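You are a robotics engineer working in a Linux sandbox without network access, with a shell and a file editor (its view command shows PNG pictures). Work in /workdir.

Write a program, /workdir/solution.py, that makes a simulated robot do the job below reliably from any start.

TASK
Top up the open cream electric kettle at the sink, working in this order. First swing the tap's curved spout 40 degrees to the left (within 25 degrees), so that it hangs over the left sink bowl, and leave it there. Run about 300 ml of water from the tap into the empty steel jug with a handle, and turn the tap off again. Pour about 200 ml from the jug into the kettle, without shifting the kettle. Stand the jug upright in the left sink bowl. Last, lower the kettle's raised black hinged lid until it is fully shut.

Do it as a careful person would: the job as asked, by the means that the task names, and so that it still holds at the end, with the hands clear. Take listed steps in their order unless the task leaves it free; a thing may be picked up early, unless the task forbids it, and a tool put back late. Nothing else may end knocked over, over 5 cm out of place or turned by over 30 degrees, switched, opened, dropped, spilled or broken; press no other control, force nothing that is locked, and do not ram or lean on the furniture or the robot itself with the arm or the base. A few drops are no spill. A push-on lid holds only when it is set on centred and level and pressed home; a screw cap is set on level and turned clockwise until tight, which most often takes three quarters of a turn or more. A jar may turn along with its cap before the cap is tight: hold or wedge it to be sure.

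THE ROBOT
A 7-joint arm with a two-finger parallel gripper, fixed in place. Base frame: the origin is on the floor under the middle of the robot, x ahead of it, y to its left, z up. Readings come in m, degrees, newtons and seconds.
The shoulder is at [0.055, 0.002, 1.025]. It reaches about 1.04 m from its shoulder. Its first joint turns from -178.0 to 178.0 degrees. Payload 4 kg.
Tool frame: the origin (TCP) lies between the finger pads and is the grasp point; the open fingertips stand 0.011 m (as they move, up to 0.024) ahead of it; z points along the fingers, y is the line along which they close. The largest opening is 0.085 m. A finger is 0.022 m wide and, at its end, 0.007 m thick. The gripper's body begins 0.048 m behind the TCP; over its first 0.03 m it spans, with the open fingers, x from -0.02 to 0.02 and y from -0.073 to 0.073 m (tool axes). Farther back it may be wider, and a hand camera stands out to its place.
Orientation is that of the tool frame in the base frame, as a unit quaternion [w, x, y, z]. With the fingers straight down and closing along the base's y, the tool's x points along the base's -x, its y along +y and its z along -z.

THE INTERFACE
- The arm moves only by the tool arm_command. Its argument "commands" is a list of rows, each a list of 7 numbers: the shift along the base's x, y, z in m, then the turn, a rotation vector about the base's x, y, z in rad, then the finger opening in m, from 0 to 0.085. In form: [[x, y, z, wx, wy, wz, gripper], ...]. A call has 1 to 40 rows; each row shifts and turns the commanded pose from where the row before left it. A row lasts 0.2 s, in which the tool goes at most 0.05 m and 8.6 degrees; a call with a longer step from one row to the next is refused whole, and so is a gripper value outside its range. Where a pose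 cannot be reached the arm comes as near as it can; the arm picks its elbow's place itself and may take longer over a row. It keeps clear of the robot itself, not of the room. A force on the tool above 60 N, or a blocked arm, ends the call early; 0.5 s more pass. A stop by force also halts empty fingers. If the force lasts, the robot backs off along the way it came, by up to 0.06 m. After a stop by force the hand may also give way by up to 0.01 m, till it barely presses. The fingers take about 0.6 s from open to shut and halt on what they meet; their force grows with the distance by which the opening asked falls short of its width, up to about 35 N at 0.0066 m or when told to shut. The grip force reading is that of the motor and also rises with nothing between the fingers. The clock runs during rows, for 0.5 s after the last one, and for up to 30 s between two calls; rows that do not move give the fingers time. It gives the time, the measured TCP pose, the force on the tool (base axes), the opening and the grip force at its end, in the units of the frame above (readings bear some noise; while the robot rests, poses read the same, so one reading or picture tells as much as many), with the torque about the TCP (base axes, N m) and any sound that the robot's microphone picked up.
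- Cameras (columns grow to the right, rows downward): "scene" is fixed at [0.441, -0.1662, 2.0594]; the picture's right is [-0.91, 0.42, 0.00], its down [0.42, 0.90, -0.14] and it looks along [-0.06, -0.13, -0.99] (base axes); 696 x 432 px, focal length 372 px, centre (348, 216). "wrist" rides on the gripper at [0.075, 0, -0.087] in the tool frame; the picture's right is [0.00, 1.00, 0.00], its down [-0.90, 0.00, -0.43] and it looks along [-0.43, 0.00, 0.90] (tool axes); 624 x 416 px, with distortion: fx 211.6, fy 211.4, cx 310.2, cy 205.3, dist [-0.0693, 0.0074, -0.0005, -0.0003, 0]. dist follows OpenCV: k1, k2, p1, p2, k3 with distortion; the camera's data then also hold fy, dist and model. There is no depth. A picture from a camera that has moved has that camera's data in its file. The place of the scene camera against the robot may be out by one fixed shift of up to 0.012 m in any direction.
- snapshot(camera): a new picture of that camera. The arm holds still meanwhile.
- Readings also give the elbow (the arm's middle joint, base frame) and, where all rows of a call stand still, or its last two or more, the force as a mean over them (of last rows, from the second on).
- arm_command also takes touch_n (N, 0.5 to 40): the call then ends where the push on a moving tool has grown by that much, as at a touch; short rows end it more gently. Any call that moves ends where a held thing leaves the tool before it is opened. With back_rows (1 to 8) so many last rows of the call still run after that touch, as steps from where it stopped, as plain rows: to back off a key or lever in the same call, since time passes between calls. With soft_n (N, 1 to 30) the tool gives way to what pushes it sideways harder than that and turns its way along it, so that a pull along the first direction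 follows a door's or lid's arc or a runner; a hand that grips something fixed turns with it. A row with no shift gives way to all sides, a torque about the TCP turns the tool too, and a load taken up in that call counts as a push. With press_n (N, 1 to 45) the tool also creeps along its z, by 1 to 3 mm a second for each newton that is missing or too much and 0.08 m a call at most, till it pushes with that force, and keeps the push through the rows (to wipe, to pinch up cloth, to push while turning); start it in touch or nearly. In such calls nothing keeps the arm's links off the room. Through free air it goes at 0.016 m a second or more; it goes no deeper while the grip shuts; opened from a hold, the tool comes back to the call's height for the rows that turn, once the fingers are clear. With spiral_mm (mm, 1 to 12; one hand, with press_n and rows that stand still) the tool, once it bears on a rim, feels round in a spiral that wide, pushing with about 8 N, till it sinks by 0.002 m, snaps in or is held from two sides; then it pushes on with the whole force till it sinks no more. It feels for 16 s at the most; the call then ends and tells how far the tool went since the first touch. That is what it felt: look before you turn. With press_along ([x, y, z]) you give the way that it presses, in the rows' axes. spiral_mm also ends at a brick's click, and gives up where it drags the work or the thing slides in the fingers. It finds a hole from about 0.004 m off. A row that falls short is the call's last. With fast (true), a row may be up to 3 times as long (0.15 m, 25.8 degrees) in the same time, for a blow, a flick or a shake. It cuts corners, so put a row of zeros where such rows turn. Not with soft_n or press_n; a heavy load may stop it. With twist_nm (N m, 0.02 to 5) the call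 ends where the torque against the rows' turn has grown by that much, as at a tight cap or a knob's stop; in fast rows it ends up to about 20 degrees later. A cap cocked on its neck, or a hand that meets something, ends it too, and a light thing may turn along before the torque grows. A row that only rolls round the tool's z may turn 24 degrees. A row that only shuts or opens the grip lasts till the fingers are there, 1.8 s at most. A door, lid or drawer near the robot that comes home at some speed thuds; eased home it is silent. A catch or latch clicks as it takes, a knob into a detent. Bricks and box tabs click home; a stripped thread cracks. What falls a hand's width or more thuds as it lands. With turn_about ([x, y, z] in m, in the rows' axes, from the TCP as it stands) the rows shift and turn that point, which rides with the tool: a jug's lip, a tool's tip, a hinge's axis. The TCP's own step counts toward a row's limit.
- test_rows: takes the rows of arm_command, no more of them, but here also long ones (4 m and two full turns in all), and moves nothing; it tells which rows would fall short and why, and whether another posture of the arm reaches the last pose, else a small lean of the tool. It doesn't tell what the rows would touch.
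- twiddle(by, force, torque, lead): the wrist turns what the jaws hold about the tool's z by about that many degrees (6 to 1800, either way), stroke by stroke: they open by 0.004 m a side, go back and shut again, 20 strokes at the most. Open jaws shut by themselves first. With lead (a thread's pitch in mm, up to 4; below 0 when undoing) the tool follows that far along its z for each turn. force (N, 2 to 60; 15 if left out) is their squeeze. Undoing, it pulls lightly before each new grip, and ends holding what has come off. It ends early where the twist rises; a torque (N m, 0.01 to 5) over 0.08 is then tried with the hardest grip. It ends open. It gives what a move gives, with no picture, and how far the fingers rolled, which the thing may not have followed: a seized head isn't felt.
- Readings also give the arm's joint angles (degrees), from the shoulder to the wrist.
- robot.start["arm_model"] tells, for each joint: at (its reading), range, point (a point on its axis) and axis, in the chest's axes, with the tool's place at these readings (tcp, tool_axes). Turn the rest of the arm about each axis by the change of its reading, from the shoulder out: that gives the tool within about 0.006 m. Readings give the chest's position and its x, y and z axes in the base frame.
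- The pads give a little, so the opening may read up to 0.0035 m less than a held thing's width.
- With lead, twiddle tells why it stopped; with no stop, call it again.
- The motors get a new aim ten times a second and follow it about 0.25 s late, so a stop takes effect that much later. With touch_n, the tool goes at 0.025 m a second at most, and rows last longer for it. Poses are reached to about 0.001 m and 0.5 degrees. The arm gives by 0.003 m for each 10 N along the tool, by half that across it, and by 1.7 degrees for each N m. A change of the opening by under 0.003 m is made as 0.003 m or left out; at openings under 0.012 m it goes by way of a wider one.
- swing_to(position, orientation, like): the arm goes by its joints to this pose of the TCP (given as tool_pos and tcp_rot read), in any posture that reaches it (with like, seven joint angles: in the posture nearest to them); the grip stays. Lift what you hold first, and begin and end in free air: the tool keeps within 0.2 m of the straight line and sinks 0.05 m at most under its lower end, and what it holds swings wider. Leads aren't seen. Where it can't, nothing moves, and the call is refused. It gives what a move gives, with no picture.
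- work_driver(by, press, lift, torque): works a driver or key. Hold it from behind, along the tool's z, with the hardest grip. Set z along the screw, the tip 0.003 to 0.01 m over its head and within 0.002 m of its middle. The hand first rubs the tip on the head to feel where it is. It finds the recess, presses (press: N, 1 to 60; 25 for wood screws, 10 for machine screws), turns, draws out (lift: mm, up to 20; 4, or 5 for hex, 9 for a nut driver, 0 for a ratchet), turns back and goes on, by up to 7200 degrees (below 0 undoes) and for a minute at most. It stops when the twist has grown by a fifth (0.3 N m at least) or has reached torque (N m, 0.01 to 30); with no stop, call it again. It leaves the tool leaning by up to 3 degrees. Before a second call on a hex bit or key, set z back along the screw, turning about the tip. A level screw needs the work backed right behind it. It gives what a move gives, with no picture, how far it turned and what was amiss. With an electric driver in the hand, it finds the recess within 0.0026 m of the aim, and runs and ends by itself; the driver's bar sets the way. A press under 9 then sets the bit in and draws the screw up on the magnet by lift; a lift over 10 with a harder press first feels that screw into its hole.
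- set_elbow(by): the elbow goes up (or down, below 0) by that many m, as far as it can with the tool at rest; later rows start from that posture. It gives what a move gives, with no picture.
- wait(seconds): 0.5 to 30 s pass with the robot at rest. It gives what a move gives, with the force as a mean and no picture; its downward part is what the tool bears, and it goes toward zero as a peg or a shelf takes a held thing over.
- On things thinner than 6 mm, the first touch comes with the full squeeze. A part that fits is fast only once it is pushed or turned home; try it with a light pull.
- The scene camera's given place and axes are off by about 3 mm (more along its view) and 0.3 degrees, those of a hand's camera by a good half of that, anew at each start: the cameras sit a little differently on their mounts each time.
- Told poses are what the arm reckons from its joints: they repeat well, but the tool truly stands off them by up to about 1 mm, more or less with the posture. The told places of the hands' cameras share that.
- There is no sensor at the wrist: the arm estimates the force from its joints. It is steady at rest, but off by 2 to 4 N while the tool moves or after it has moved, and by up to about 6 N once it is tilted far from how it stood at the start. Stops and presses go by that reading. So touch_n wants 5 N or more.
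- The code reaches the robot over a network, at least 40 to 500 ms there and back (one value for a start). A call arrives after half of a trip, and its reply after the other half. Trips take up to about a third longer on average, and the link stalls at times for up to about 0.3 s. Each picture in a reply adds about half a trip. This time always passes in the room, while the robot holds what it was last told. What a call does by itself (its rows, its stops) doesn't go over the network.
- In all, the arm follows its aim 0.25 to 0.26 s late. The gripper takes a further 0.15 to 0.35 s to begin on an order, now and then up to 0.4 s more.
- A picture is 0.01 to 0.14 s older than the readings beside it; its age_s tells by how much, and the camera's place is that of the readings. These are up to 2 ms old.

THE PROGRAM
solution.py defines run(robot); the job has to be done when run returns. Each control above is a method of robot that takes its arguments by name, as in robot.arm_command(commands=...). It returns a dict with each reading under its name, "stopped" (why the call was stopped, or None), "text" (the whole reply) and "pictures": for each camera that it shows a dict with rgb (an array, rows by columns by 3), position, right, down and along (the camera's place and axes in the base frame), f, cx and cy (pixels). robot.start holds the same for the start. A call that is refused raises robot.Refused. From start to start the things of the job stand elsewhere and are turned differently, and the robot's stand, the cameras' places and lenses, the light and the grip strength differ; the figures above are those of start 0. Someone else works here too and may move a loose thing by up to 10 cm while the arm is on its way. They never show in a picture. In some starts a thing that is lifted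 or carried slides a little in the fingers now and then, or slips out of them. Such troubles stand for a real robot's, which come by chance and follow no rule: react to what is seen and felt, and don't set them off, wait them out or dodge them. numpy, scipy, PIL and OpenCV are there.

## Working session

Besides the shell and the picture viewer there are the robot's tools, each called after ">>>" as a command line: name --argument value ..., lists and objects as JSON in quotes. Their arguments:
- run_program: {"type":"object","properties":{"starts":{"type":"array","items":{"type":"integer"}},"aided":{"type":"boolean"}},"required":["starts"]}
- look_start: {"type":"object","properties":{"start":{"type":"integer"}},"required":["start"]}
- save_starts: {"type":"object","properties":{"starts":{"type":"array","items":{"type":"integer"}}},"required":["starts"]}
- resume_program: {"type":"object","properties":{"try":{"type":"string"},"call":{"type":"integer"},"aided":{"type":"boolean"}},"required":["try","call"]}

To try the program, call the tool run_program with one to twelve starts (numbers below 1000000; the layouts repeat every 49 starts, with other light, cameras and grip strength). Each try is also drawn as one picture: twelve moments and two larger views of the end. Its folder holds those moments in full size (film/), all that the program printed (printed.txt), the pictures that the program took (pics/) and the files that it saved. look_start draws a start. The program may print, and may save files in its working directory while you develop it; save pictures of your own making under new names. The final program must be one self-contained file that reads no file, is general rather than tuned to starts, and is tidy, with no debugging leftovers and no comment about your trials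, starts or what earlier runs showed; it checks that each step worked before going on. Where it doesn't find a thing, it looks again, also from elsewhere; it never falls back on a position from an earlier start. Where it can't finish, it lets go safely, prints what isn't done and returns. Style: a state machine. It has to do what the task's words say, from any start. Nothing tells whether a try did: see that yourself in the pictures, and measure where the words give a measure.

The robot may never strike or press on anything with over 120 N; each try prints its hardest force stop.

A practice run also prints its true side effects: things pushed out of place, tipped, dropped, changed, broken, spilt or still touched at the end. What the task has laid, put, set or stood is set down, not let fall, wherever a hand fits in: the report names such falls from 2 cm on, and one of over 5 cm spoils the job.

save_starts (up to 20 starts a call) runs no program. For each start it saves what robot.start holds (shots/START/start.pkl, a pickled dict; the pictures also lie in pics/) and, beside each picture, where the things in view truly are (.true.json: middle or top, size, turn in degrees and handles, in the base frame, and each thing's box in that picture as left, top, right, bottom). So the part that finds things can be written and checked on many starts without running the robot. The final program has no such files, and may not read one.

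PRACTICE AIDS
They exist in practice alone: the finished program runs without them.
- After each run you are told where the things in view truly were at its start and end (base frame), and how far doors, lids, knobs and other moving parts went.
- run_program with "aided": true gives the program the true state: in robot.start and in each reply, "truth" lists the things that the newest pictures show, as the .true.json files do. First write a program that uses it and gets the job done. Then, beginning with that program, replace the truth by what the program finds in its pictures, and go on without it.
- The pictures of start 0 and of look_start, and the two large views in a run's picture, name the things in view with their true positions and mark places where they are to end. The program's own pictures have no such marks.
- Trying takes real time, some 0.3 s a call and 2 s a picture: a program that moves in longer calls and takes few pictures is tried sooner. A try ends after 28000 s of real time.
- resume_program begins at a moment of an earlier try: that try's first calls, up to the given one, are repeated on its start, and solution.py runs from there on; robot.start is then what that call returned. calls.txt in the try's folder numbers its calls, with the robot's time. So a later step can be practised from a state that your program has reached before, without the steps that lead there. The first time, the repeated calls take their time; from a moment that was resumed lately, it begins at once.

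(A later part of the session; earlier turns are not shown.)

```bash
cd /workdir; cat src/c_plan.py
```

```text
# ---------------------------------------------------------------- the arm and the room

IN_THE_OPEN, OPEN_Z = 0.04, 1.05  # the clearance and the height from which the hand may swing


def hand_balls(gap):
    """Balls (x, y, z, radius) that cover the fingers, and the rest of the hand."""
    half = gap / 2
    fingers = [(0, side * y, z, radius) for side in (-1, 1) for y, z, radius in [
        (half + 0.003, 0.012, 0.012), (half + 0.005, -0.008, 0.013),
        (half + 0.015, -0.032, 0.018), (0.4 * half + 0.036, -0.055, 0.019),
        (0.047, -0.080, 0.021)]] + [(0, 0, -0.075, 0.027)]
    rest = [(0, 0, z, 0.042) for z in (-0.115, -0.15, -0.185, -0.22, -0.26)] + [
        (0.083, 0, -0.103, 0.024), (0.05, 0, -0.12, 0.018),
        (0.058, 0.027, -0.16, 0.03), (0.058, -0.027, -0.16, 0.03)]
    return np.array(fingers), np.array(rest)


JUG_HANDLE = np.array([[0.070, 0, -0.012], [0.088, 0, -0.022], [0.090, 0, -0.05],
                       [0.075, 0, -0.075]])
JUG_POINTS = np.vstack([ring(0.055, z, 14) for z in (0, -0.033, -0.066, -0.097)]
                       + [JUG_HANDLE])


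class Kinematics:
    """The arm's joints; all methods take any number of postures at once."""

    def __init__(self, start):
        model = start["arm_model"]
        chest = shift(start["chest position"])
        chest[:3, :3] = np.transpose(start["chest axes"])
        self.at = np.radians(model["at"])
        self.low, self.high = np.radians(model["range"]).T
        self.points = carry(chest, np.array(model["point"]))
        axes = np.array(model["axis"]) @ chest[:3, :3].T
        self.axes = axes / norm(axes)[:, None]
        tool = shift(model["tcp"])
        tool[:3, :3] = Rotation.from_matrix(np.transpose(model["tool_axes"])).as_matrix()
        self.tool = chest @ tool
        self.shoulder = self.points[1]
        self.upper_arm = norm(self.points[3] - self.points[1])
        self.forearm = norm(self.points[5] - self.points[3])
        self.hand = norm(place(self.tool) - self.points[5])

    def forward(self, q):
        """The tool's pose, and a point and the direction of each joint's axis."""
        moves = shift(self.points) @ turn(self.axes, q - self.at) @ shift(-self.points)
        chain = np.stack(list(itertools.accumulate(np.moveaxis(moves, -3, 0), np.matmul)), -3)
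        points = (chain[..., :3, :3] @ self.points[..., None])[..., 0] + place(chain)
        axes = (chain[..., :3, :3] @ self.axes[..., None])[..., 0]
        return chain[..., -1, :, :] @ self.tool, points, axes

    def approach(self, q, goal, rounds=3):
        """The posture that the arm's least joint motion leads to, and the error left."""
        for _ in range(rounds):
            tool, points, axes = self.forward(q)
            step, rotvec = difference(tool, goal)
            error = np.concatenate([step, 0.3 * rotvec], -1)
            rates = np.concatenate(
                [np.cross(axes, place(tool)[..., None, :] - points), 0.3 * axes], -1)
            normal = np.swapaxes(rates, -1, -2) @ rates + 1e-4 * np.eye(6)
            q = q + np.clip((rates @ np.linalg.solve(normal, error[..., None]))[..., 0], -0.4, 0.4)
        return q, norm(error)

    def wrist_reach(self, goal):
        return place(backed(goal, self.hand)) - self.shoulder

    def elbow_up(self, goal, flip):
        """The posture with the elbow on top and the wrist bent one way or the other."""
        reach = self.wrist_reach(goal)
        a, b = self.upper_arm, self.forearm
        span = np.clip(norm(reach), a - b + 1e-3, a + b - 1e-3)
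        q = np.zeros(reach.shape[:-1] + (7,))
        q[..., 0] = bearing(reach)
        q[..., 1] = (np.arccos(reach[..., 2] / norm(reach))
                     - np.arccos((a * a + span ** 2 - b * b) / (2 * a * span)))
        q[..., 3] = np.arccos((span ** 2 - a * a - b * b) / (2 * a * b))
        bend = inverse(self.forward(q)[0]) @ goal
        sign = np.where(flip, -1.0, 1.0)
        q[..., 4] = -np.arctan2(-sign * bend[..., 1, 2], -sign * bend[..., 0, 2])
        q[..., 5] = sign * tilt_of(bend)
        q[..., 6] = -np.arctan2(-sign * bend[..., 2, 1], sign * bend[..., 2, 0])
        return self.approach(q, goal, 6)[0]

    def slack(self, q):
        return np.minimum(q - self.low, self.high - q).min(-1)

    def link_balls(self, q):
        """The tool's pose, and balls that cover the arm up to the wrist."""
        tool, points, _ = self.forward(q)
        shoulder, elbow, wrist = (points[..., [joint], :] for joint in (1, 3, 5))
        centres = np.concatenate([
            shoulder + np.linspace(0.3, 1, 5)[:, None] * (elbow - shoulder),
            elbow + np.linspace(0.2, 1, 5)[:, None] * (wrist - elbow)], -2)
        return tool, centres, np.array([0.06] * 4 + [0.068] + [0.055] * 4 + [0.06])


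def rod(a, b, radius):
    a, b = np.array(a, float), np.array(b, float)

    def distance(p):
        share = np.clip((p - a) @ (b - a) / ((b - a) @ (b - a)), 0, 1)
        return norm(p - a - share[:, None] * (b - a)) - radius
    return np.minimum(a, b) - radius, np.maximum(a, b) + radius, distance


def block(low, high, rounding=0.0):
    """A box whose upright edges are rounded; with full rounding, a drum."""
    low, high = np.array(low, float), np.array(high, float)

    def distance(p):
        beyond = np.abs(p - (low + high) / 2) - (high - low) / 2
        flat = beyond[:, :2] + rounding
        side = norm(np.maximum(flat, 0)) + np.minimum(flat.max(-1), 0) - rounding
        both = np.stack([side, beyond[:, 2]], -1)
        return norm(np.maximum(both, 0)) + np.minimum(both.max(-1), 0)
    return low, high, distance


def drum(top, radius, height):
    return block(top - [radius, radius, height], top + [radius, radius, 0], radius)


def counter():
    low, high, solid = block([-0.555, -0.5, 0], [0.15, 0.93, DECK_Z + 0.012])

    def distance(p):
        inside = np.maximum(bowl_depth(p, LEFT_BOWL), bowl_depth(p, RIGHT_BOWL)) - 0.012
        hollow = np.minimum(np.hypot(inside, np.maximum(p[:, 2] - high[2], 0)),
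                            p[:, 2] - BOWL_Z)
        return np.where(inside > 0, hollow, solid(p))
    return low, high, distance


class Room:
    """What is known of the room. The poses are in the base frame."""

    def __init__(self):
        self.sink = None
        self.swing = 0.0
        self.jug = None
        self.kettle = None
        self.lid = LID_OPEN

    def spout_line(self):
        arch = place(spout_frame(self.swing, np.linspace(0, np.pi, 9)))
        return np.vstack([arch[0] - 0.11 * Z, arch, [0.0, 0.0, 1.0]])

    def obstacles(self):
        """Name: (frame, shapes in that frame)."""
        line = self.spout_line()
        lever = carry(lever_frame(0.0), np.array([[0, 0, 0], [0.09, 0, 0]]))
        things = {
            "mast": (np.eye(4), [rod([-0.05, 0.17, 0.75], [-0.05, 0.17, 1.6], 0.03),
                                 rod([-0.05, 0.17, 1.6], [-0.05, 0.17, 1.7], 0.1),
                                 rod([0.06, 0, 0.75], [0.06, 0, 0.93], 0.05)]),
            "furniture": (self.sink, [
                counter(), block([0.13, -0.6, 0], [0.5, 1.5, 2.5]),
                block([-1.5, -1.2, 0], [0.5, -0.75, 2.5])]),
            "rack": (self.sink, [
                block([-0.40, 0.34, 0.89], [0.06, 0.92, 0.953]),
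                block([-0.11, 0.57, 0.9], [0.06, 0.85, 1.04], 0.07),
                block([-0.08, 0.29, 0.9], [0.13, 0.65, 1.19], 0.06),
                block([0.0, 0.2, 1.1], [0.13, 0.55, 1.29])]),
            "tap": (self.sink, [
                rod([0, 0, 0.89], [0, 0, 0.99], 0.025), rod(line[0], line[0] + 0.02 * Z, 0.026),
                block([0.025, -0.195, 0.89], [0.085, -0.092, 1.147], 0.02)]),
            "spout": (self.sink, [rod(a, b, 0.014) for a, b in zip(line, line[1:])]),
            "lever": (self.sink, [rod(*lever, 0.006), rod(lever[0], [0, 0, 0.959], 0.022)])}
        if self.jug is not None:
            things["jug"] = (self.jug, [drum(np.zeros(3), JUG_R + 0.002, JUG_HEIGHT),
                                        rod(JUG_HANDLE[0], JUG_HANDLE[2], 0.016)])
        if self.kettle is not None:
            things["kettle"] = (self.kettle, [
                drum(0.002 * Z, 0.06, 0.1), drum(-0.05 * Z, 0.07, 0.15),
                rod([-0.04, 0, -0.01], [-0.068, 0, -0.01], 0.013),
                rod([0.07, 0, -0.01], [0.125, 0, -0.03], 0.022),
                rod([0.125, 0, -0.03], [0.12, 0, -0.16], 0.022)])
            things["lid"] = (self.kettle @ lid_frame(self.lid), [
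                block([-0.004, -0.06, -0.008], [LID_LENGTH + 0.002, 0.06, 0.012], 0.03),
                rod([0.075, 0, 0.01], [0.075, 0, 0.024], 0.014)])
        return things

    def clearance(self, centres, radii, ignored=()):
        """The least gap between balls (..., m) and the room, counted up to 0.05 m."""
        points = centres.reshape(-1, 3)
        least = np.full(len(points), 0.12)
        for name, (frame, shapes) in self.obstacles().items():
            if name in ignored:
                continue
            local = carry(inverse(frame), points)
            low = np.min([shape[0] for shape in shapes], 0) - 0.12
            high = np.max([shape[1] for shape in shapes], 0) + 0.12
            near = np.flatnonzero(((local > low) & (local < high)).all(-1))
            local = local[near]
            least[near] = np.min([least[near]] + [shape[2](local) for shape in shapes], 0)
        return np.minimum((least.reshape(centres.shape[:-1]) - radii).min(-1), 0.05)

    def hand_clearance(self, tool, gap, grip=None, touching=()):
        """grip is the held jug's pose in the tool frame; the fingers may meet what is named."""
        fingers, rest = hand_balls(gap)
        gone = () if grip is None else ("jug",)
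        least = np.minimum(
            self.clearance(carry(tool, fingers[:, :3]), fingers[:, 3], gone + touching),
            self.clearance(carry(tool, rest[:, :3]), rest[:, 3], gone))
        if grip is not None:
            least = np.minimum(least, self.clearance(carry(tool @ grip, JUG_POINTS), 0.004, gone))
        return least


class Rehearsal:
    """Many ways of doing a step, played through at once; those that fail drop out."""

    def __init__(self, arm, cost, entry=None, start=None):
        """They begin in fresh postures at the entry poses, or else at a start (posture and pose),
        or else as the arm stands."""
        self.kinematics, self.room = arm.kinematics, arm.room
        self.count = len(cost)
        if entry is None:
            posture, pose = start or (arm.joints, arm.aim)
            self.ways = np.arange(self.count)
            self.q, self.tool = np.broadcast_to(posture, (self.count, 7)), self.own(pose)
        else:
            self.ways = np.tile(np.arange(self.count), 2)
            self.tool = self.own(entry)
            self.q = self.kinematics.elbow_up(self.tool, np.repeat([False, True], self.count))
        self.first = self.q
        self.cost = cost[self.ways]
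        if entry is not None:
            self.cost = self.cost + 0.1 * norm(self.q - arm.joints)
            self.keep(self.kinematics.slack(self.q) > 4 * DEG)

    def own(self, poses):
        return np.broadcast_to(poses, (self.count, 4, 4))[self.ways]

    def keep(self, good):
        self.ways, self.q, self.first, self.tool, self.cost = (
            values[good] for values in (self.ways, self.q, self.first, self.tool, self.cost))

    def follow(self, route, gap, grip=None, touching=(), margin=0.008):
        """Play straight moves through the route's poses."""
        for goal in route:
            if not len(self.ways):
                break
            goal = self.own(goal)
            step, rotvec = difference(self.tool, goal)
            count = int(max(norm(step).max() / 0.03, norm(rotvec).max() / (8 * DEG))) + 1
            postures, errors = [self.q], []
            for pose in blend(self.tool, goal, np.arange(1, count + 1) / count):
                q, error = self.kinematics.approach(postures[-1], pose)
                postures.append(q)
                errors.append(error)
            travel = np.abs(np.diff(postures, axis=0)).max(-1)
            postures = np.array(postures[1:])
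            tool, centres, radii = self.kinematics.link_balls(postures)
            held = None if grip is None else self.own(grip)
            clear = np.minimum(
                self.room.clearance(centres, radii, () if grip is None else ("jug",)),
                self.room.hand_clearance(tool, gap, held, touching)).min(0)
            slack = self.kinematics.slack(postures).min(0)
            self.q, self.tool = postures[-1], goal
            self.cost = (self.cost + 0.15 * travel.sum(0) + (np.maximum(0.03 - clear, 0) / 0.02) ** 2
                         + (np.maximum(15 * DEG - slack, 0) / (12 * DEG)) ** 2)
            self.keep((np.max(errors, 0) < 0.002) & (clear > margin) & (slack > 3 * DEG)
                      & (travel.max(0) < 0.45))
        return self

    def best(self, purpose):
        """The number of the best way, and the posture that it begins in."""
        if not len(self.ways):
            raise Setback("found no clear way to " + purpose)
        winner = np.argmin(self.cost)
        return self.ways[winner], self.first[winner]


class Arm:
    """Moves the robot and keeps its latest readings."""

    def __init__(self, robot, room):
        self.robot, self.room = robot, room
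        self.kinematics = Kinematics(robot.start)
        self.reading = robot.start
        self.aim = self.tool
        self.gap = WIDE
        self.grip = None  # the held jug's pose in the tool frame
        self.random = np.random.default_rng(0)

    @property
    def joints(self):
        return np.radians(self.reading["joint angles"])

    @property
    def tool(self):
        pose = shift(self.reading["tool_pos"])
        pose[:3, :3] = Rotation.from_quat(np.roll(self.reading["tcp_rot"], -1)).as_matrix()
        return pose

    @property
    def width(self):
        return self.reading["finger_gap"]

    @property
    def pinching(self):
        return self.gap == SHUT and 0.003 < self.width < 0.017

    def balls(self):
        """Balls (x, y, z, radius) that cover the arm and the hand as they stand."""
        _, centres, radii = self.kinematics.link_balls(self.joints)
        hand = np.vstack(hand_balls(self.width))
        return np.column_stack([np.vstack([centres, carry(self.tool, hand[:, :3])]),
                                np.concatenate([radii, hand[:, 3]])])

    def run_rows(self, poses, **options):
        """One row to each pose. Tells whether the rows were stopped early."""
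        for first in range(0, len(poses), 40):
            part = np.array([self.aim, *poses[first:first + 40]])
            rows = np.column_stack([*difference(part[:-1], part[1:]),
                                    np.full(len(part) - 1, self.gap)])
            self.reading = self.robot.arm_command(commands=rows.tolist(), **options)
            self.aim = part[-1]
            if self.reading["stopped"] or norm(place(self.tool) - place(self.aim)) > 0.012:
                self.aim = self.tool
                return True
        return False

    def rows_through(self, route, speed, spin_rate):
        """Rows along straight lines through the route, easing in and out."""
        corners = np.array([self.aim, *route])
        step, rotvec = difference(corners[:-1], corners[1:])
        lengths = np.maximum(norm(step) / speed, norm(rotvec) / spin_rate) / 0.2 + 1e-6
        marks = np.concatenate([[0], np.cumsum(lengths)])
        count = int(marks[-1]) + 3
        pace = np.minimum(np.minimum(np.arange(count), np.arange(count)[::-1]) + 1, 3)
        poses = []
        for mark in np.cumsum(pace) / pace.sum() * marks[-1]:
            leg = min(np.searchsorted(marks, mark) - 1, len(lengths) - 1)
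            share = (mark - marks[leg]) / lengths[leg]
            poses.append(blend(corners[leg], corners[leg + 1], [share])[0])
        return poses

    def move(self, *route, speed=0.2, spin_rate=35 * DEG):
        if route and self.run_rows(self.rows_through(route, speed, spin_rate)):
            raise Setback(f"a move fell short ({self.reading['stopped']})")

    def feel(self, *route, force, speed=0.025):
        """Move slowly until something is touched. Tells whether it was."""
        return self.run_rows(self.rows_through(route, speed, 20 * DEG), touch_n=force)

    def set_gap(self, gap):
        if gap != self.gap:
            self.gap = gap
            self.run_rows([self.aim] * 3)

    def pause(self, seconds):
        self.reading = self.robot.wait(seconds=seconds)

    def posture_clearance(self, postures):
        tool, centres, radii = self.kinematics.link_balls(postures)
        clear = np.minimum(self.room.clearance(centres, radii),
                           self.room.hand_clearance(tool, self.gap))
        folded = norm(place(tool) - self.kinematics.shoulder) < 0.25
        return np.where(folded, -1.0, clear)

    def joint_line_is_clear(self, a, b):
        """Only next to its ends may a line be as tight as they are."""
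        steps = np.arange(int(np.abs(b - a).max() / (2 * DEG)) + 2)
        clear = self.posture_clearance(np.linspace(a, b, len(steps)))
        need = np.minimum(clear[0] + 0.0015 * steps, clear[-1] + 0.0015 * steps[::-1]) - 0.003
        return bool((clear >= np.minimum(need, 0.03)).all())

    def joint_route(self, goal, count=4000):
        """Corners of a clear path in joint space, by way of a free posture if need be."""
        start = self.joints
        if self.joint_line_is_clear(start, goal):
            return [goal]
        shares, spread, rise = self.random.uniform(0, 1, (3, count, 1))
        shares = shares + spread * self.random.normal(0, 0.4, (count, 7))
        lift = np.array([0, -0.6, 0, -0.6, 0, 0, 0])
        stops = (start + shares * (goal - start)
                 + spread * (rise * lift + self.random.normal(0, 0.25, (count, 7))))
        free = (self.kinematics.slack(stops) > 5 * DEG) & (self.posture_clearance(stops) > IN_THE_OPEN)
        stops = stops[free][np.argsort((norm(stops - start) + norm(stops - goal))[free])]
        for stop in stops[::5]:
            if self.joint_line_is_clear(start, stop) and self.joint_line_is_clear(stop, goal):
                return [stop, goal]
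        raise Setback("found no clear way across")

    def swing_pieces(self, a, b):
        """Cut a line in joint space into pieces along which the tool goes nearly straight."""
        track = place(self.kinematics.forward(np.linspace(a, b, 11))[0])
        bulge = norm(track - np.linspace(track[0], track[-1], 11)).max()
        sag = min(track[0, 2], track[-1, 2]) - track[:, 2].min()
        if bulge < 0.1 and sag < 0.025:
            return [b]
        return self.swing_pieces(a, (a + b) / 2) + self.swing_pieces((a + b) / 2, b)

    def swing(self, posture, pose):
        corners = [self.joints] + self.joint_route(posture)
        stops = [q for a, b in zip(corners, corners[1:]) for q in self.swing_pieces(a, b)]
        goals = [self.kinematics.forward(q)[0] for q in stops[:-1]] + [pose]
        for q, goal in zip(stops, goals):
            quaternion = np.roll(Rotation.from_matrix(goal[:3, :3]).as_quat(), 1)
            self.reading = self.robot.swing_to(position=place(goal).tolist(),
                                               orientation=quaternion.tolist(),
                                               like=np.degrees(q).tolist())
            self.aim = goal
            if self.reading["stopped"] or norm(place(self.tool) - place(goal)) > 0.01:
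                self.aim = self.tool
                raise Setback(f"a swing fell short ({self.reading['stopped']})")

    def way_out(self, posture, pose, count=300):
        """A route of the empty hand from a pose into the open, and the posture that it ends in."""
        if self.posture_clearance(posture) > IN_THE_OPEN and place(pose)[2] > OPEN_Z:
            return [pose], posture
        first, second = self.random.normal(0, 0.06, (2, count, 3))
        second = first + second
        second[:, 2] = np.maximum(OPEN_Z - place(pose)[2], 0) + np.abs(second[:, 2])
        route = [shift(first) @ pose, shift(second) @ pose]
        trial = Rehearsal(self, 3 * (norm(first) + norm(second - first)), start=(posture, pose))
        margin = min(self.posture_clearance(posture) - 0.002, 0.01)
        trial.follow(route, self.gap, margin=margin)
        trial.keep(self.posture_clearance(trial.q) > IN_THE_OPEN)
        trial.first = trial.q
        way, outside = trial.follow([route[0], pose], self.gap, margin=margin).best("the open")
        return [pose] + [corner[way] for corner in route], outside

    def climb_out(self):
        self.move(*self.way_out(self.joints, self.aim)[0][1:])

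    def transfer(self, posture, pose):
        """Take the empty hand to a pose in the given posture."""
        if not self.joint_line_is_clear(self.joints, posture):
            self.climb_out()
        route = [pose]
        if not self.joint_line_is_clear(self.joints, posture):
            route, posture = self.way_out(posture, pose)
        self.swing(posture, route.pop())
        Rehearsal(self, np.zeros(1)).follow(route[::-1], self.gap, margin=0.004).best("go in")
        self.move(*route[::-1])
```

```bash
cd /workdir; cat src/d_ways.py; cat src/e_job.py
```

```text
# ---------------------------------------------------------------- ways of doing the steps

CARRY_Z = 1.08  # the jug's rim, when its foot clears the rack, the deck and the lid
GATE = np.array([-0.30, 0.18])  # where the jug passes in and out of the left bowl
JUG_SPOTS = [(-0.25, 0.21), (-0.24, 0.17), (-0.22, 0.21), (-0.22, 0.25), (-0.19, 0.21),
             (-0.20, 0.18), (-0.175, 0.17)]  # for the jug at the end, the best first
PINCH_R, PINCH_DEPTH = 0.053, 0.015
OVER_RIM = 0.07


def outward(arm, point):
    return bearing(point - arm.kinematics.shoulder)


def plan_view(arm, target, distance, slant, azimuth=None, high=8 * DEG):
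    """A pose from which the hand's camera sees a target, so high above its picture's middle."""
    aside, steeper = combinations(np.arange(-60, 61, 15) * DEG, [0, -8 * DEG, 8 * DEG, 16 * DEG])
    azimuth = (outward(arm, target) if azimuth is None else azimuth) + aside
    angle = slant + steeper
    eye = target + distance * (np.cos(angle)[:, None] * Z - np.sin(angle)[:, None] * heading(azimuth))
    poses = leaning(eye, azimuth, angle + CAMERA_PITCH - high) @ shift(-CAMERA_PLACE)
    trial = Rehearsal(arm, 1.5 * np.abs(aside) + 8 * np.abs(steeper), poses)
    way, posture = trial.follow([poses], arm.gap, margin=0.012).best("a place to look from")
    return posture, poses[way]


def plan_swing(arm):
    """The posture to begin in, and the hand's poses along the spout's swing."""
    room = arm.room
    arc, pitch = combinations(np.array([15, 30, 45, 60]) * DEG, np.array([-15, 0, 15]) * DEG)
    before = room.swing
    swings = np.linspace(before, SPOUT_SWING, 9)
    grips = [backed(room.sink @ spout_frame(swing, arc) @ turn(Y, pitch), 0.003) for swing in swings]
    trial = Rehearsal(arm, np.abs(pitch) + np.abs(arc - 30 * DEG), backed(grips[0], 0.08))
    for room.swing, grip in zip([*swings, swings[-1]], [*grips, backed(grips[-1], 0.08)]):
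        trial.follow([grip], 0.06, touching=("spout",))
    room.swing = before
    way, posture = trial.best("swing the spout")
    return posture, [grip[way] for grip in grips]


def lever_grip(room, pitch, opening):
    return backed(room.sink @ lever_frame(opening) @ shift(0.075 * X) @ turn(Y, -pitch), 0.008)


def plan_lever(arm, widest):
    """The posture to begin in, and the hand's pitch against the lever's axis."""
    pitch = np.array([15, 25, 35, 45, 55]) * DEG
    shut, opened = (lever_grip(arm.room, pitch, opening) for opening in (0.0, widest))
    trial = Rehearsal(arm, 2 * np.abs(pitch - 30 * DEG), backed(shut, 0.09))
    trial.follow([shut], 0.03, touching=("lever",), margin=0.002)
    trial.follow([opened, shut], 0.01, touching=("lever",), margin=0.002)
    way, posture = trial.best("the tap's lever")
    return posture, pitch[way]


def pinch(jug, azimuth, side, lean):
    """The hand with a finger on each face of the jug's wall, to its left or right."""
    spot = np.asarray(side)[..., None] * PINCH_R * heading(azimuth + np.pi / 2) - PINCH_DEPTH * Z
    return leaning(place(jug) + spot, azimuth, lean)


def pinch_choices(arm):
    """Azimuth, side, lean and cost of the pinches that keep off the jug's handle."""
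    jug = arm.room.jug
    aside, side, lean = combinations(np.arange(-60, 61, 12) * DEG, [-1, 1],
                                     np.array([20, 30, 40, 48]) * DEG)
    azimuth = outward(arm, place(jug)) + aside
    free = np.abs(wrap(azimuth + side * np.pi / 2 - yaw_of(jug))) > 55 * DEG
    cost = 0.3 * np.abs(aside) + 2 * np.abs(lean - 28 * DEG)
    return azimuth[free], side[free], lean[free], cost[free]


def rehearse_pinch(arm, cost, pinches):
    trial = Rehearsal(arm, cost, raised(pinches, OVER_RIM))
    return trial.follow([pinches], ASTRIDE, touching=("jug",))


def upright(room, spot, z, yaw):
    """The jug's pose over a spot in the sink's frame; its yaw is in the base frame."""
    spot = np.asarray(spot)
    return shift(place(room.sink @ shift(vec(spot[..., 0], spot[..., 1], z)))) @ turn(Z, yaw)


def way_down(room, jug, spot, yaw):
    """The jug's poses from where it hangs to just over a spot on the left bowl's floor."""
    low = BOWL_Z + JUG_HEIGHT
    landing = [upright(room, spot, low + 0.04, yaw), upright(room, spot, low + 0.015, yaw)]
    if np.min(place(jug)[..., 2]) < DECK_Z:
        return landing
    return way_up(room, yaw)[::-1] + landing


def lift_height(jug):
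    return 0.075 if place(jug)[2] > DECK_Z else 0.04


def plan_fetch(arm, spot):
    """The posture to begin in, and a pinch with which the jug can be stood on the spot."""
    room = arm.room
    azimuth, side, lean, cost = (np.repeat(values, 5) for values in pinch_choices(arm))
    aside = np.resize(np.array([-30, -15, 0, 15, 30]) * DEG, len(cost))
    yaw = yaw_of(room.jug) + yaw_of(room.sink) + aside - azimuth
    pinches = pinch(room.jug, azimuth, side, lean)
    grip = inverse(pinches) @ room.jug
    lifted = raised(room.jug, lift_height(room.jug))
    trial = rehearse_pinch(arm, cost + 0.3 * np.abs(aside), pinches)
    trial.follow([raised(pinches, lift_height(room.jug))], SHUT, touching=("jug",))
    trial.follow([jug @ inverse(grip) for jug in way_down(room, lifted, spot, yaw)], SHUT, grip)
    way, posture = trial.best("fetch the jug")
    return posture, pinches[way]


def plan_set_down(arm, spots):
    """The hand's route for standing the held jug on one of the spots, best on the first."""
    room, grip = arm.room, arm.grip
    choice, aside = combinations(range(len(spots)), np.arange(-100, 101, 5) * DEG)
    yaw = yaw_of(room.sink) + aside - bearing(inverse(grip)[:3, 0])
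    jugs = way_down(room, arm.aim @ grip, np.array(spots)[choice.astype(int)], yaw)
    route = [jug @ inverse(grip) for jug in jugs]
    trial = Rehearsal(arm, 0.3 * choice + 0.3 * np.abs(aside)).follow(route, SHUT, grip, margin=0.004)
    trial.follow([raised(route[-1], -0.015), raised(route[-1], 0.05)], ASTRIDE, touching=("jug",),
                 margin=0.002)
    way, _ = trial.best("set the jug down")
    return [pose[way] for pose in route]


class Pours:
    """Random ways to pour into the kettle, each with one of the grips given.

    A way's numbers are the lip's angle from the fingers, the azimuth of the pour, the lip's
    least height over the kettle, how steeply it comes down to that, its shift away from the
    lid, and how much higher the jug comes in.
    """

    FIRST_TILT, LAST_TILT = 40 * DEG, 78 * DEG
    LOW = np.array([70 * DEG, -2 * np.pi, 0.01, 0.04, 0.0, 0.0])
    HIGH = np.array([290 * DEG, 2 * np.pi, 0.11, 0.11, 0.012, 0.06])
    SCATTER = np.array([15 * DEG, 15 * DEG, 0.02, 0.02, 0.004, 0.02])

    def __init__(self, arm, grips, cost, like=None, count=12000, kept=200):
        self.room = room = arm.room
        self.choice = arm.random.integers(len(grips), size=count)
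        self.grip = grips[self.choice]
        self.numbers = arm.random.uniform(self.LOW, self.HIGH, (count, 6))
        if like is not None:
            scatter = arm.random.uniform(0, 1, (count // 4, 1)) * self.SCATTER
            self.numbers[::4] = np.clip(arm.random.normal(like, scatter), self.LOW, self.HIGH)
        self.cost = cost[self.choice] + self.numbers[:, 2:5] @ [60, 35, 60]
        self.keep(np.abs(wrap(self.around)) > 50 * DEG)
        self.keep(np.abs(wrap(self.numbers[:, 1] - yaw_of(room.kettle))) < 115 * DEG)
        for hand in (self.hand(self.FIRST_TILT), self.hand(self.LAST_TILT), self.hover()):
            span = norm(arm.kinematics.wrist_reach(hand))
            self.cost = self.cost + np.where(span < 0.725, (np.maximum(span - 0.67, 0) / 0.06) ** 2, np.inf)
        self.keep(np.isfinite(self.cost))
        for tilt in (self.LAST_TILT, self.FIRST_TILT, 60 * DEG):
            clear = room.hand_clearance(self.hand(tilt), SHUT, self.grip)
            self.cost = self.cost + (np.maximum(0.02 - clear, 0) / 0.015) ** 2
            self.keep(clear > 0.008)
        self.keep(np.argsort(self.cost + arm.random.exponential(4, len(self.cost)))[:kept])

    def keep(self, which):
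        for name in ("choice", "grip", "numbers", "cost"):
            setattr(self, name, getattr(self, name)[which])

    @property
    def around(self):
        """The lip's angle from the jug's handle."""
        return bearing(place(inverse(self.grip))) + self.numbers[..., 0]

    def hand(self, tilt, higher=0.0):
        """The lip comes down as the jug's belly rises off the kettle's rim."""
        _, azimuth, height, steepness, off_lid, _ = self.numbers.T
        over = shift(vec(-off_lid, 0.0, height + higher + steepness / np.tan(tilt)))
        lip = place(self.room.kettle @ over) - 0.014 * heading(azimuth)
        jug = shift(lip) @ turn(Z, azimuth) @ turn(Y, tilt) @ shift(-JUG_R * X) @ turn(Z, -self.around)
        return jug @ inverse(self.grip)

    def hover(self):
        return self.hand(32 * DEG, self.numbers[..., 5])

    def way_there(self, jug):
        """The hand's route from a jug that hangs over the left bowl to the hover."""
        yaw = yaw_of(jug)
        halfway = yaw + wrap(self.numbers[..., 1] - self.around - yaw) / 2
        return [upright(self.room, [-0.34, -0.05], CARRY_Z, halfway) @ inverse(self.grip), self.hover()]

    def rehearse(self, trial, jug):
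        tilts = [self.hand(tilt) for tilt in np.linspace(self.FIRST_TILT, self.LAST_TILT, 4)]
        return trial.follow(self.way_there(jug) + tilts, SHUT, self.grip, margin=0.006)


def way_up(room, yaw):
    """The jug's poses from the left bowl's floor to over its rim."""
    return [upright(room, GATE + [0.03, 0], 0.87, yaw), upright(room, GATE, CARRY_Z, yaw)]


def plan_take(arm):
    """The posture to begin in, a pinch with which the jug can be poured from and brought back,
    and the numbers of that pour."""
    room, jug = arm.room, arm.room.jug
    azimuth, side, lean, cost = pinch_choices(arm)
    pinches = pinch(jug, azimuth, side, lean)
    grips = inverse(pinches) @ jug
    jugs = [raised(jug, 0.04), upright(room, JUG_SPOTS[-2], place(jug)[2] + 0.015, yaw_of(jug)),
            *way_up(room, yaw_of(jug))]
    lift = rehearse_pinch(arm, cost, pinches)
    lift.follow([pose @ inverse(grips) for pose in jugs], SHUT, grips, margin=0.006).best("the jug")
    like, best = None, None
    for _ in range(4):
        pours = Pours(arm, grips[lift.ways], lift.cost, like)
        start = lift.q[pours.choice], lift.tool[pours.choice]
        trial = pours.rehearse(Rehearsal(arm, pours.cost, start=start), jug)
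        if len(trial.ways) and (best is None or trial.cost.min() < best[0]):
            way, _ = trial.best("pour into the kettle")
            like, best = pours.numbers[way], (trial.cost.min(), pours.choice[way])
    if best is None:
        raise Setback("found no clear way to pour into the kettle")
    return lift.first[best[1]], pinches[lift.ways[best[1]]], like


def plan_pour(arm, like):
    """The best way to pour with the jug as it is held."""
    pours = Pours(arm, arm.grip[None], np.zeros(1), like)
    trial = pours.rehearse(Rehearsal(arm, pours.cost), arm.aim @ arm.grip)
    way, _ = trial.best("pour into the kettle")
    pours.keep(way)
    return pours


def plan_lid(arm, count=600):
    """The posture to begin in, and the route on which the shut fingertips stroke the lid down."""
    room, draw = arm.room, arm.random.uniform
    aside, lean = draw(-100, 100, count) * DEG, draw(0, 50, count) * DEG
    early, roll = draw(10, 45, count) * DEG, draw(-90, 90, count) * DEG
    around = draw(50, 90, count) * DEG * arm.random.choice([-1, 1], count)
    spot = shift(0.036 * heading(around) + [LID_MIDDLE + 0.003, 0, 0.02])
    azimuth = outward(arm, place(room.kettle)) + aside

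    def fingertips_at(opening):
        tips = place(room.kettle @ lid_frame(opening) @ spot)
        return backed(leaning(tips, azimuth, lean), 0.012) @ turn(Z, roll)
    shares = np.linspace(1, 0, 11)
    route = [fingertips_at(share * (room.lid + early) + (1 - share) * 8 * DEG) for share in shares]
    entry = raised(route[0], 0.07)
    trial = Rehearsal(arm, 0.3 * np.abs(aside) + 2 * lean + early, entry).follow(route[:1], SHUT)
    before = room.lid
    for share, pose in zip(shares[1:], route[1:]):
        room.lid = share * before
        trial.follow([pose], SHUT, touching=("lid",), margin=0.004)
    room.lid = before
    way, posture = trial.best("the kettle's lid")
    return posture, [entry[way]] + [pose[way] for pose in route]


# ---------------------------------------------------------------- the job

class State(enum.Enum):
    SURVEY = "find the sink"
    SWING_SPOUT = "swing the spout"
    CHECK_JUG = "look at the jug"
    FETCH_JUG = "pick up the jug"
    PLACE_JUG = "stand the jug in the left bowl"
    RUN_WATER = "run the water"
    TAKE_JUG = "take the full jug"
    POUR = "pour into the kettle"
    SHUT_LID = "shut the lid"
    DONE = "done"


class Job:
    """Each state is a method that does its step, checks it and returns the next state."""

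    SETBACKS_PER_STATE = 4

    def __init__(self, robot):
        self.robot = robot
        self.room = Room()
        self.arm = Arm(robot, self.room)
        self.eyes = Eyes(robot, self.arm)
        self.in_jug = 0.0
        self.poured = 0.0
        self.flow = TAP_FLOW
        self.dose = None
        self.filled = False

    def run(self):
        state, setbacks = State.SURVEY, collections.Counter()
        while state is not State.DONE:
            try:
                state = getattr(self, state.name.lower())()
            except (Setback, self.robot.Refused) as trouble:
                print(f"Trying to {state.value}: {trouble}.")
                setbacks[state] += 1
                if setbacks[state] > self.SETBACKS_PER_STATE:
                    break
                state = self.recover(state)
        self.withdraw()
        self.report()

    @property
    def poured_enough(self):
        return self.poured > POUR_ML - 15

    def survey(self):
        eyes, room = self.eyes, self.room
        room.sink = eyes.sink_from_above()
        views = [self.look_at(place(room.sink @ shift([-0.24, y, 0.86])), 0.36, 5 * DEG)
                 for y in (0.2, -0.2)]
        room.sink = eyes.sink_from_near(views)
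        room.kettle = eyes.kettle(views[-1:])
        room.jug = eyes.jug_from_above()
        return State.SWING_SPOUT

    def look_at(self, target, distance, slant, **options):
        self.arm.set_gap(WIDE)
        self.arm.transfer(*plan_view(self.arm, target, distance, slant, **options))
        return self.eyes.view("wrist")

    def swing_spout(self):
        arm = self.arm
        posture, grips = plan_swing(arm)
        arm.set_gap(0.06)
        arm.transfer(posture, backed(grips[0], 0.08))
        if arm.feel(grips[0], force=10):
            raise Setback("the fingers met something beside the spout")
        arm.set_gap(0.015)
        arm.move(*grips[1:], speed=0.06)
        held = 0.019 < arm.width < 0.028
        arm.set_gap(0.06)
        arm.move(backed(arm.aim, 0.08), speed=0.1)
        if not held:
            raise Setback("the spout was not in the fingers")
        self.room.swing = SPOUT_SWING
        return State.CHECK_JUG

    def check_jug(self):
        """Find the jug, gauge its water and choose what to do with it."""
        room, eyes = self.room, self.eyes
        views = [self.look_at(place(room.jug), 0.2, 20 * DEG)]
        room.jug = eyes.jug(views)
        spot = place(inverse(room.sink) @ room.jug)
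        under_tap = norm(spot[:2] - stream_foot(room.swing)[:2]) < 0.018
        if self.dose is not None:
            expected = self.in_jug + self.flow * self.dose
            volume = eyes.water(views, room.jug, expected)
            print('dose', self.dose, 'expected', expected, 'volume', volume)
            if under_tap:
                self.flow = (volume - self.in_jug) / self.dose
            self.in_jug, self.dose = volume, None
            self.filled = volume > FILL_ML - 20
        if self.poured_enough:
            return State.SHUT_LID if bowl_depth(spot, LEFT_BOWL) > JUG_R else State.FETCH_JUG
        if self.filled:
            return State.TAKE_JUG
        return State.RUN_WATER if under_tap else State.FETCH_JUG

    def jug_spots(self):
        return JUG_SPOTS if self.filled else [stream_foot(self.room.swing)[:2]]

    def fetch_jug(self):
        self.pick_up(*plan_fetch(self.arm, self.jug_spots()[0]))
        return State.PLACE_JUG

    def pick_up(self, posture, hand):
        arm, room = self.arm, self.room
        arm.set_gap(ASTRIDE)
        arm.transfer(posture, raised(hand, OVER_RIM))
        planned, room.jug = room.jug, self.eyes.jug([self.eyes.view("wrist")])
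        moved = place(room.jug) - place(planned)
        if norm(moved) > 0.012:
            raise Setback("the jug has moved")
        hand = shift(moved) @ hand
        if arm.feel(raised(hand, OVER_RIM - 0.015), hand, force=8):
            raise Setback("the fingers met something on the way down")
        arm.set_gap(SHUT)
        if not arm.pinching:
            raise Setback("the jug's wall is not between the fingers")
        arm.grip = inverse(arm.tool) @ room.jug
        arm.move(raised(arm.aim, lift_height(room.jug)), speed=0.06)
        self.check_grip()

    def check_grip(self):
        if not self.arm.pinching:
            raise Setback("the jug has left the fingers")
        view = self.eyes.view("wrist")
        self.arm.grip = self.eyes.grip(view)
        return view

    def place_jug(self):
        arm = self.arm
        route = plan_set_down(arm, self.jug_spots())
        arm.move(*route[:-1], speed=0.12, spin_rate=25 * DEG)
        self.check_grip()
        above = plan_set_down(arm, self.jug_spots())[-1]
        arm.move(above, speed=0.06)
        if not arm.feel(raised(above, -0.03), force=6, speed=0.015):
            raise Setback("the jug did not meet the bowl's floor")
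        self.let_go()
        return State.CHECK_JUG

    def let_go(self):
        arm = self.arm
        self.room.jug, arm.grip = arm.tool @ arm.grip, None
        arm.set_gap(ASTRIDE)
        arm.move(raised(arm.aim, OVER_RIM), speed=0.08)

    def run_water(self):
        """Open the lever, hold it and shut it again, all in one call."""
        arm, room = self.arm, self.room
        wanted = min(FILL_ML - self.in_jug, 170.0) / self.flow
        opening, rows = dose_rows(wanted)
        posture, pitch = plan_lever(arm, opening)
        arm.set_gap(0.03)
        arm.transfer(posture, backed(lever_grip(room, pitch, 0.0), 0.09))
        if arm.feel(lever_grip(room, pitch, -2 * DEG), force=10):
            raise Setback("the fingers met something beside the lever")
        arm.set_gap(SHUT)
        print('lever', arm.width, arm.reading['force'])
        if not 0.005 < arm.width < 0.016:
            raise Setback("the lever is not between the fingers")
        self.dose = wanted
        arm.run_rows([lever_grip(room, pitch, angle) for angle in rows])
        print('lever back', arm.reading['force'], arm.reading['stopped'])
        shut = arm.feel(lever_grip(room, pitch, -10 * DEG), force=6, speed=0.01)
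        print('lever shut', shut, arm.reading['force'], place(inverse(lever_grip(room, pitch, 0.0)) @ arm.tool))
        arm.set_gap(0.03)
        arm.move(backed(arm.aim, 0.09), speed=0.1)
        return State.CHECK_JUG

    def find_kettle(self):
        room = self.room
        room.kettle = self.eyes.kettle([self.look_at(place(room.kettle), 0.3, 10 * DEG)])

    def take_jug(self):
        self.find_kettle()
        posture, hand, self.pour_numbers = plan_take(self.arm)
        self.pick_up(posture, hand)
        return State.POUR

    def carry_jug(self, *route):
        self.arm.move(*route, speed=0.1, spin_rate=20 * DEG)
        return self.check_grip()

    def pour(self):
        arm, room = self.arm, self.room
        self.carry_jug(*[jug @ inverse(arm.grip) for jug in way_up(room, yaw_of(arm.aim @ arm.grip))])
        self.eyes.view("scene")
        way = plan_pour(arm, self.pour_numbers)
        route = way.way_there(arm.aim @ arm.grip)
        print('pour:', np.round(way.numbers, 3), 'vs lid', wrap(way.numbers[1] - yaw_of(room.kettle)) / DEG)
        self.carry_jug(*route)
        way.grip = arm.grip
        arm.move(way.hand(way.FIRST_TILT), speed=0.05, spin_rate=8 * DEG)
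        arm.pause(1.5)
        self.check_grip()
        way.grip = arm.grip
        last = brim_tilt(self.in_jug - (POUR_ML - self.poured) - 15)
        marks = np.linspace(way.FIRST_TILT, last, 4)
        for a, b in zip(marks, marks[1:]):
            arm.run_rows([way.hand(tilt) for tilt in np.linspace(a, b, 16)[1:]])
            self.eyes.view("wrist")
        arm.pause(2.0)
        self.eyes.view("wrist")
        arm.run_rows([way.hand(tilt) for tilt in np.linspace(last, way.FIRST_TILT, 14)[1:]])
        arm.pause(2.0)
        self.check_grip()
        self.poured, self.in_jug = POUR_ML, self.in_jug - POUR_ML
        arm.move(*route[::-1], speed=0.1, spin_rate=20 * DEG)
        return State.PLACE_JUG

    def shut_lid(self):
        arm, room = self.arm, self.room
        self.find_kettle()
        posture, route = plan_lid(arm)
        arm.set_gap(SHUT)
        arm.transfer(posture, route[0])
        self.eyes.view("wrist")
        arm.move(route[1], speed=0.06)
        for k in range(2, len(route), 2):
            arm.move(*route[k:k + 2], speed=0.05)
            self.eyes.view("wrist")
            print('lid', k, arm.reading['force'])
        touched = arm.feel(raised(arm.aim, -0.035), force=7, speed=0.012)
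        print('lid pressed', touched, arm.reading['force'], place(arm.tool)[2] - KETTLE_Z, arm.reading['text'][-200:])
        arm.move(raised(arm.aim, 0.1), speed=0.08)
        room.lid = 0.0
        self.look_at(place(room.kettle), 0.22, 35 * DEG)
        return State.DONE

    def recover(self, state):
        raise SystemExit

    def withdraw(self):
        pass

    def report(self):
        pass


def dose_rows(dose):
    """The lever's widest opening and its angle row by row, for a dose in rad s."""
    for opening in np.arange(8, 30, 0.25) * DEG:
        ramp = list(np.linspace(0, opening, 5)[1:])
        for hold in range(4, 27):
            rows = ramp + [opening] * hold + ramp[-2::-1] + [0.0, -3 * DEG, -3 * DEG]
            if 0.2 * np.maximum(np.array(rows) - LEVER_SLACK, 0).sum() >= dose:
                return opening, rows
    return opening, rows


def run(robot):
    Job(robot).run()
```

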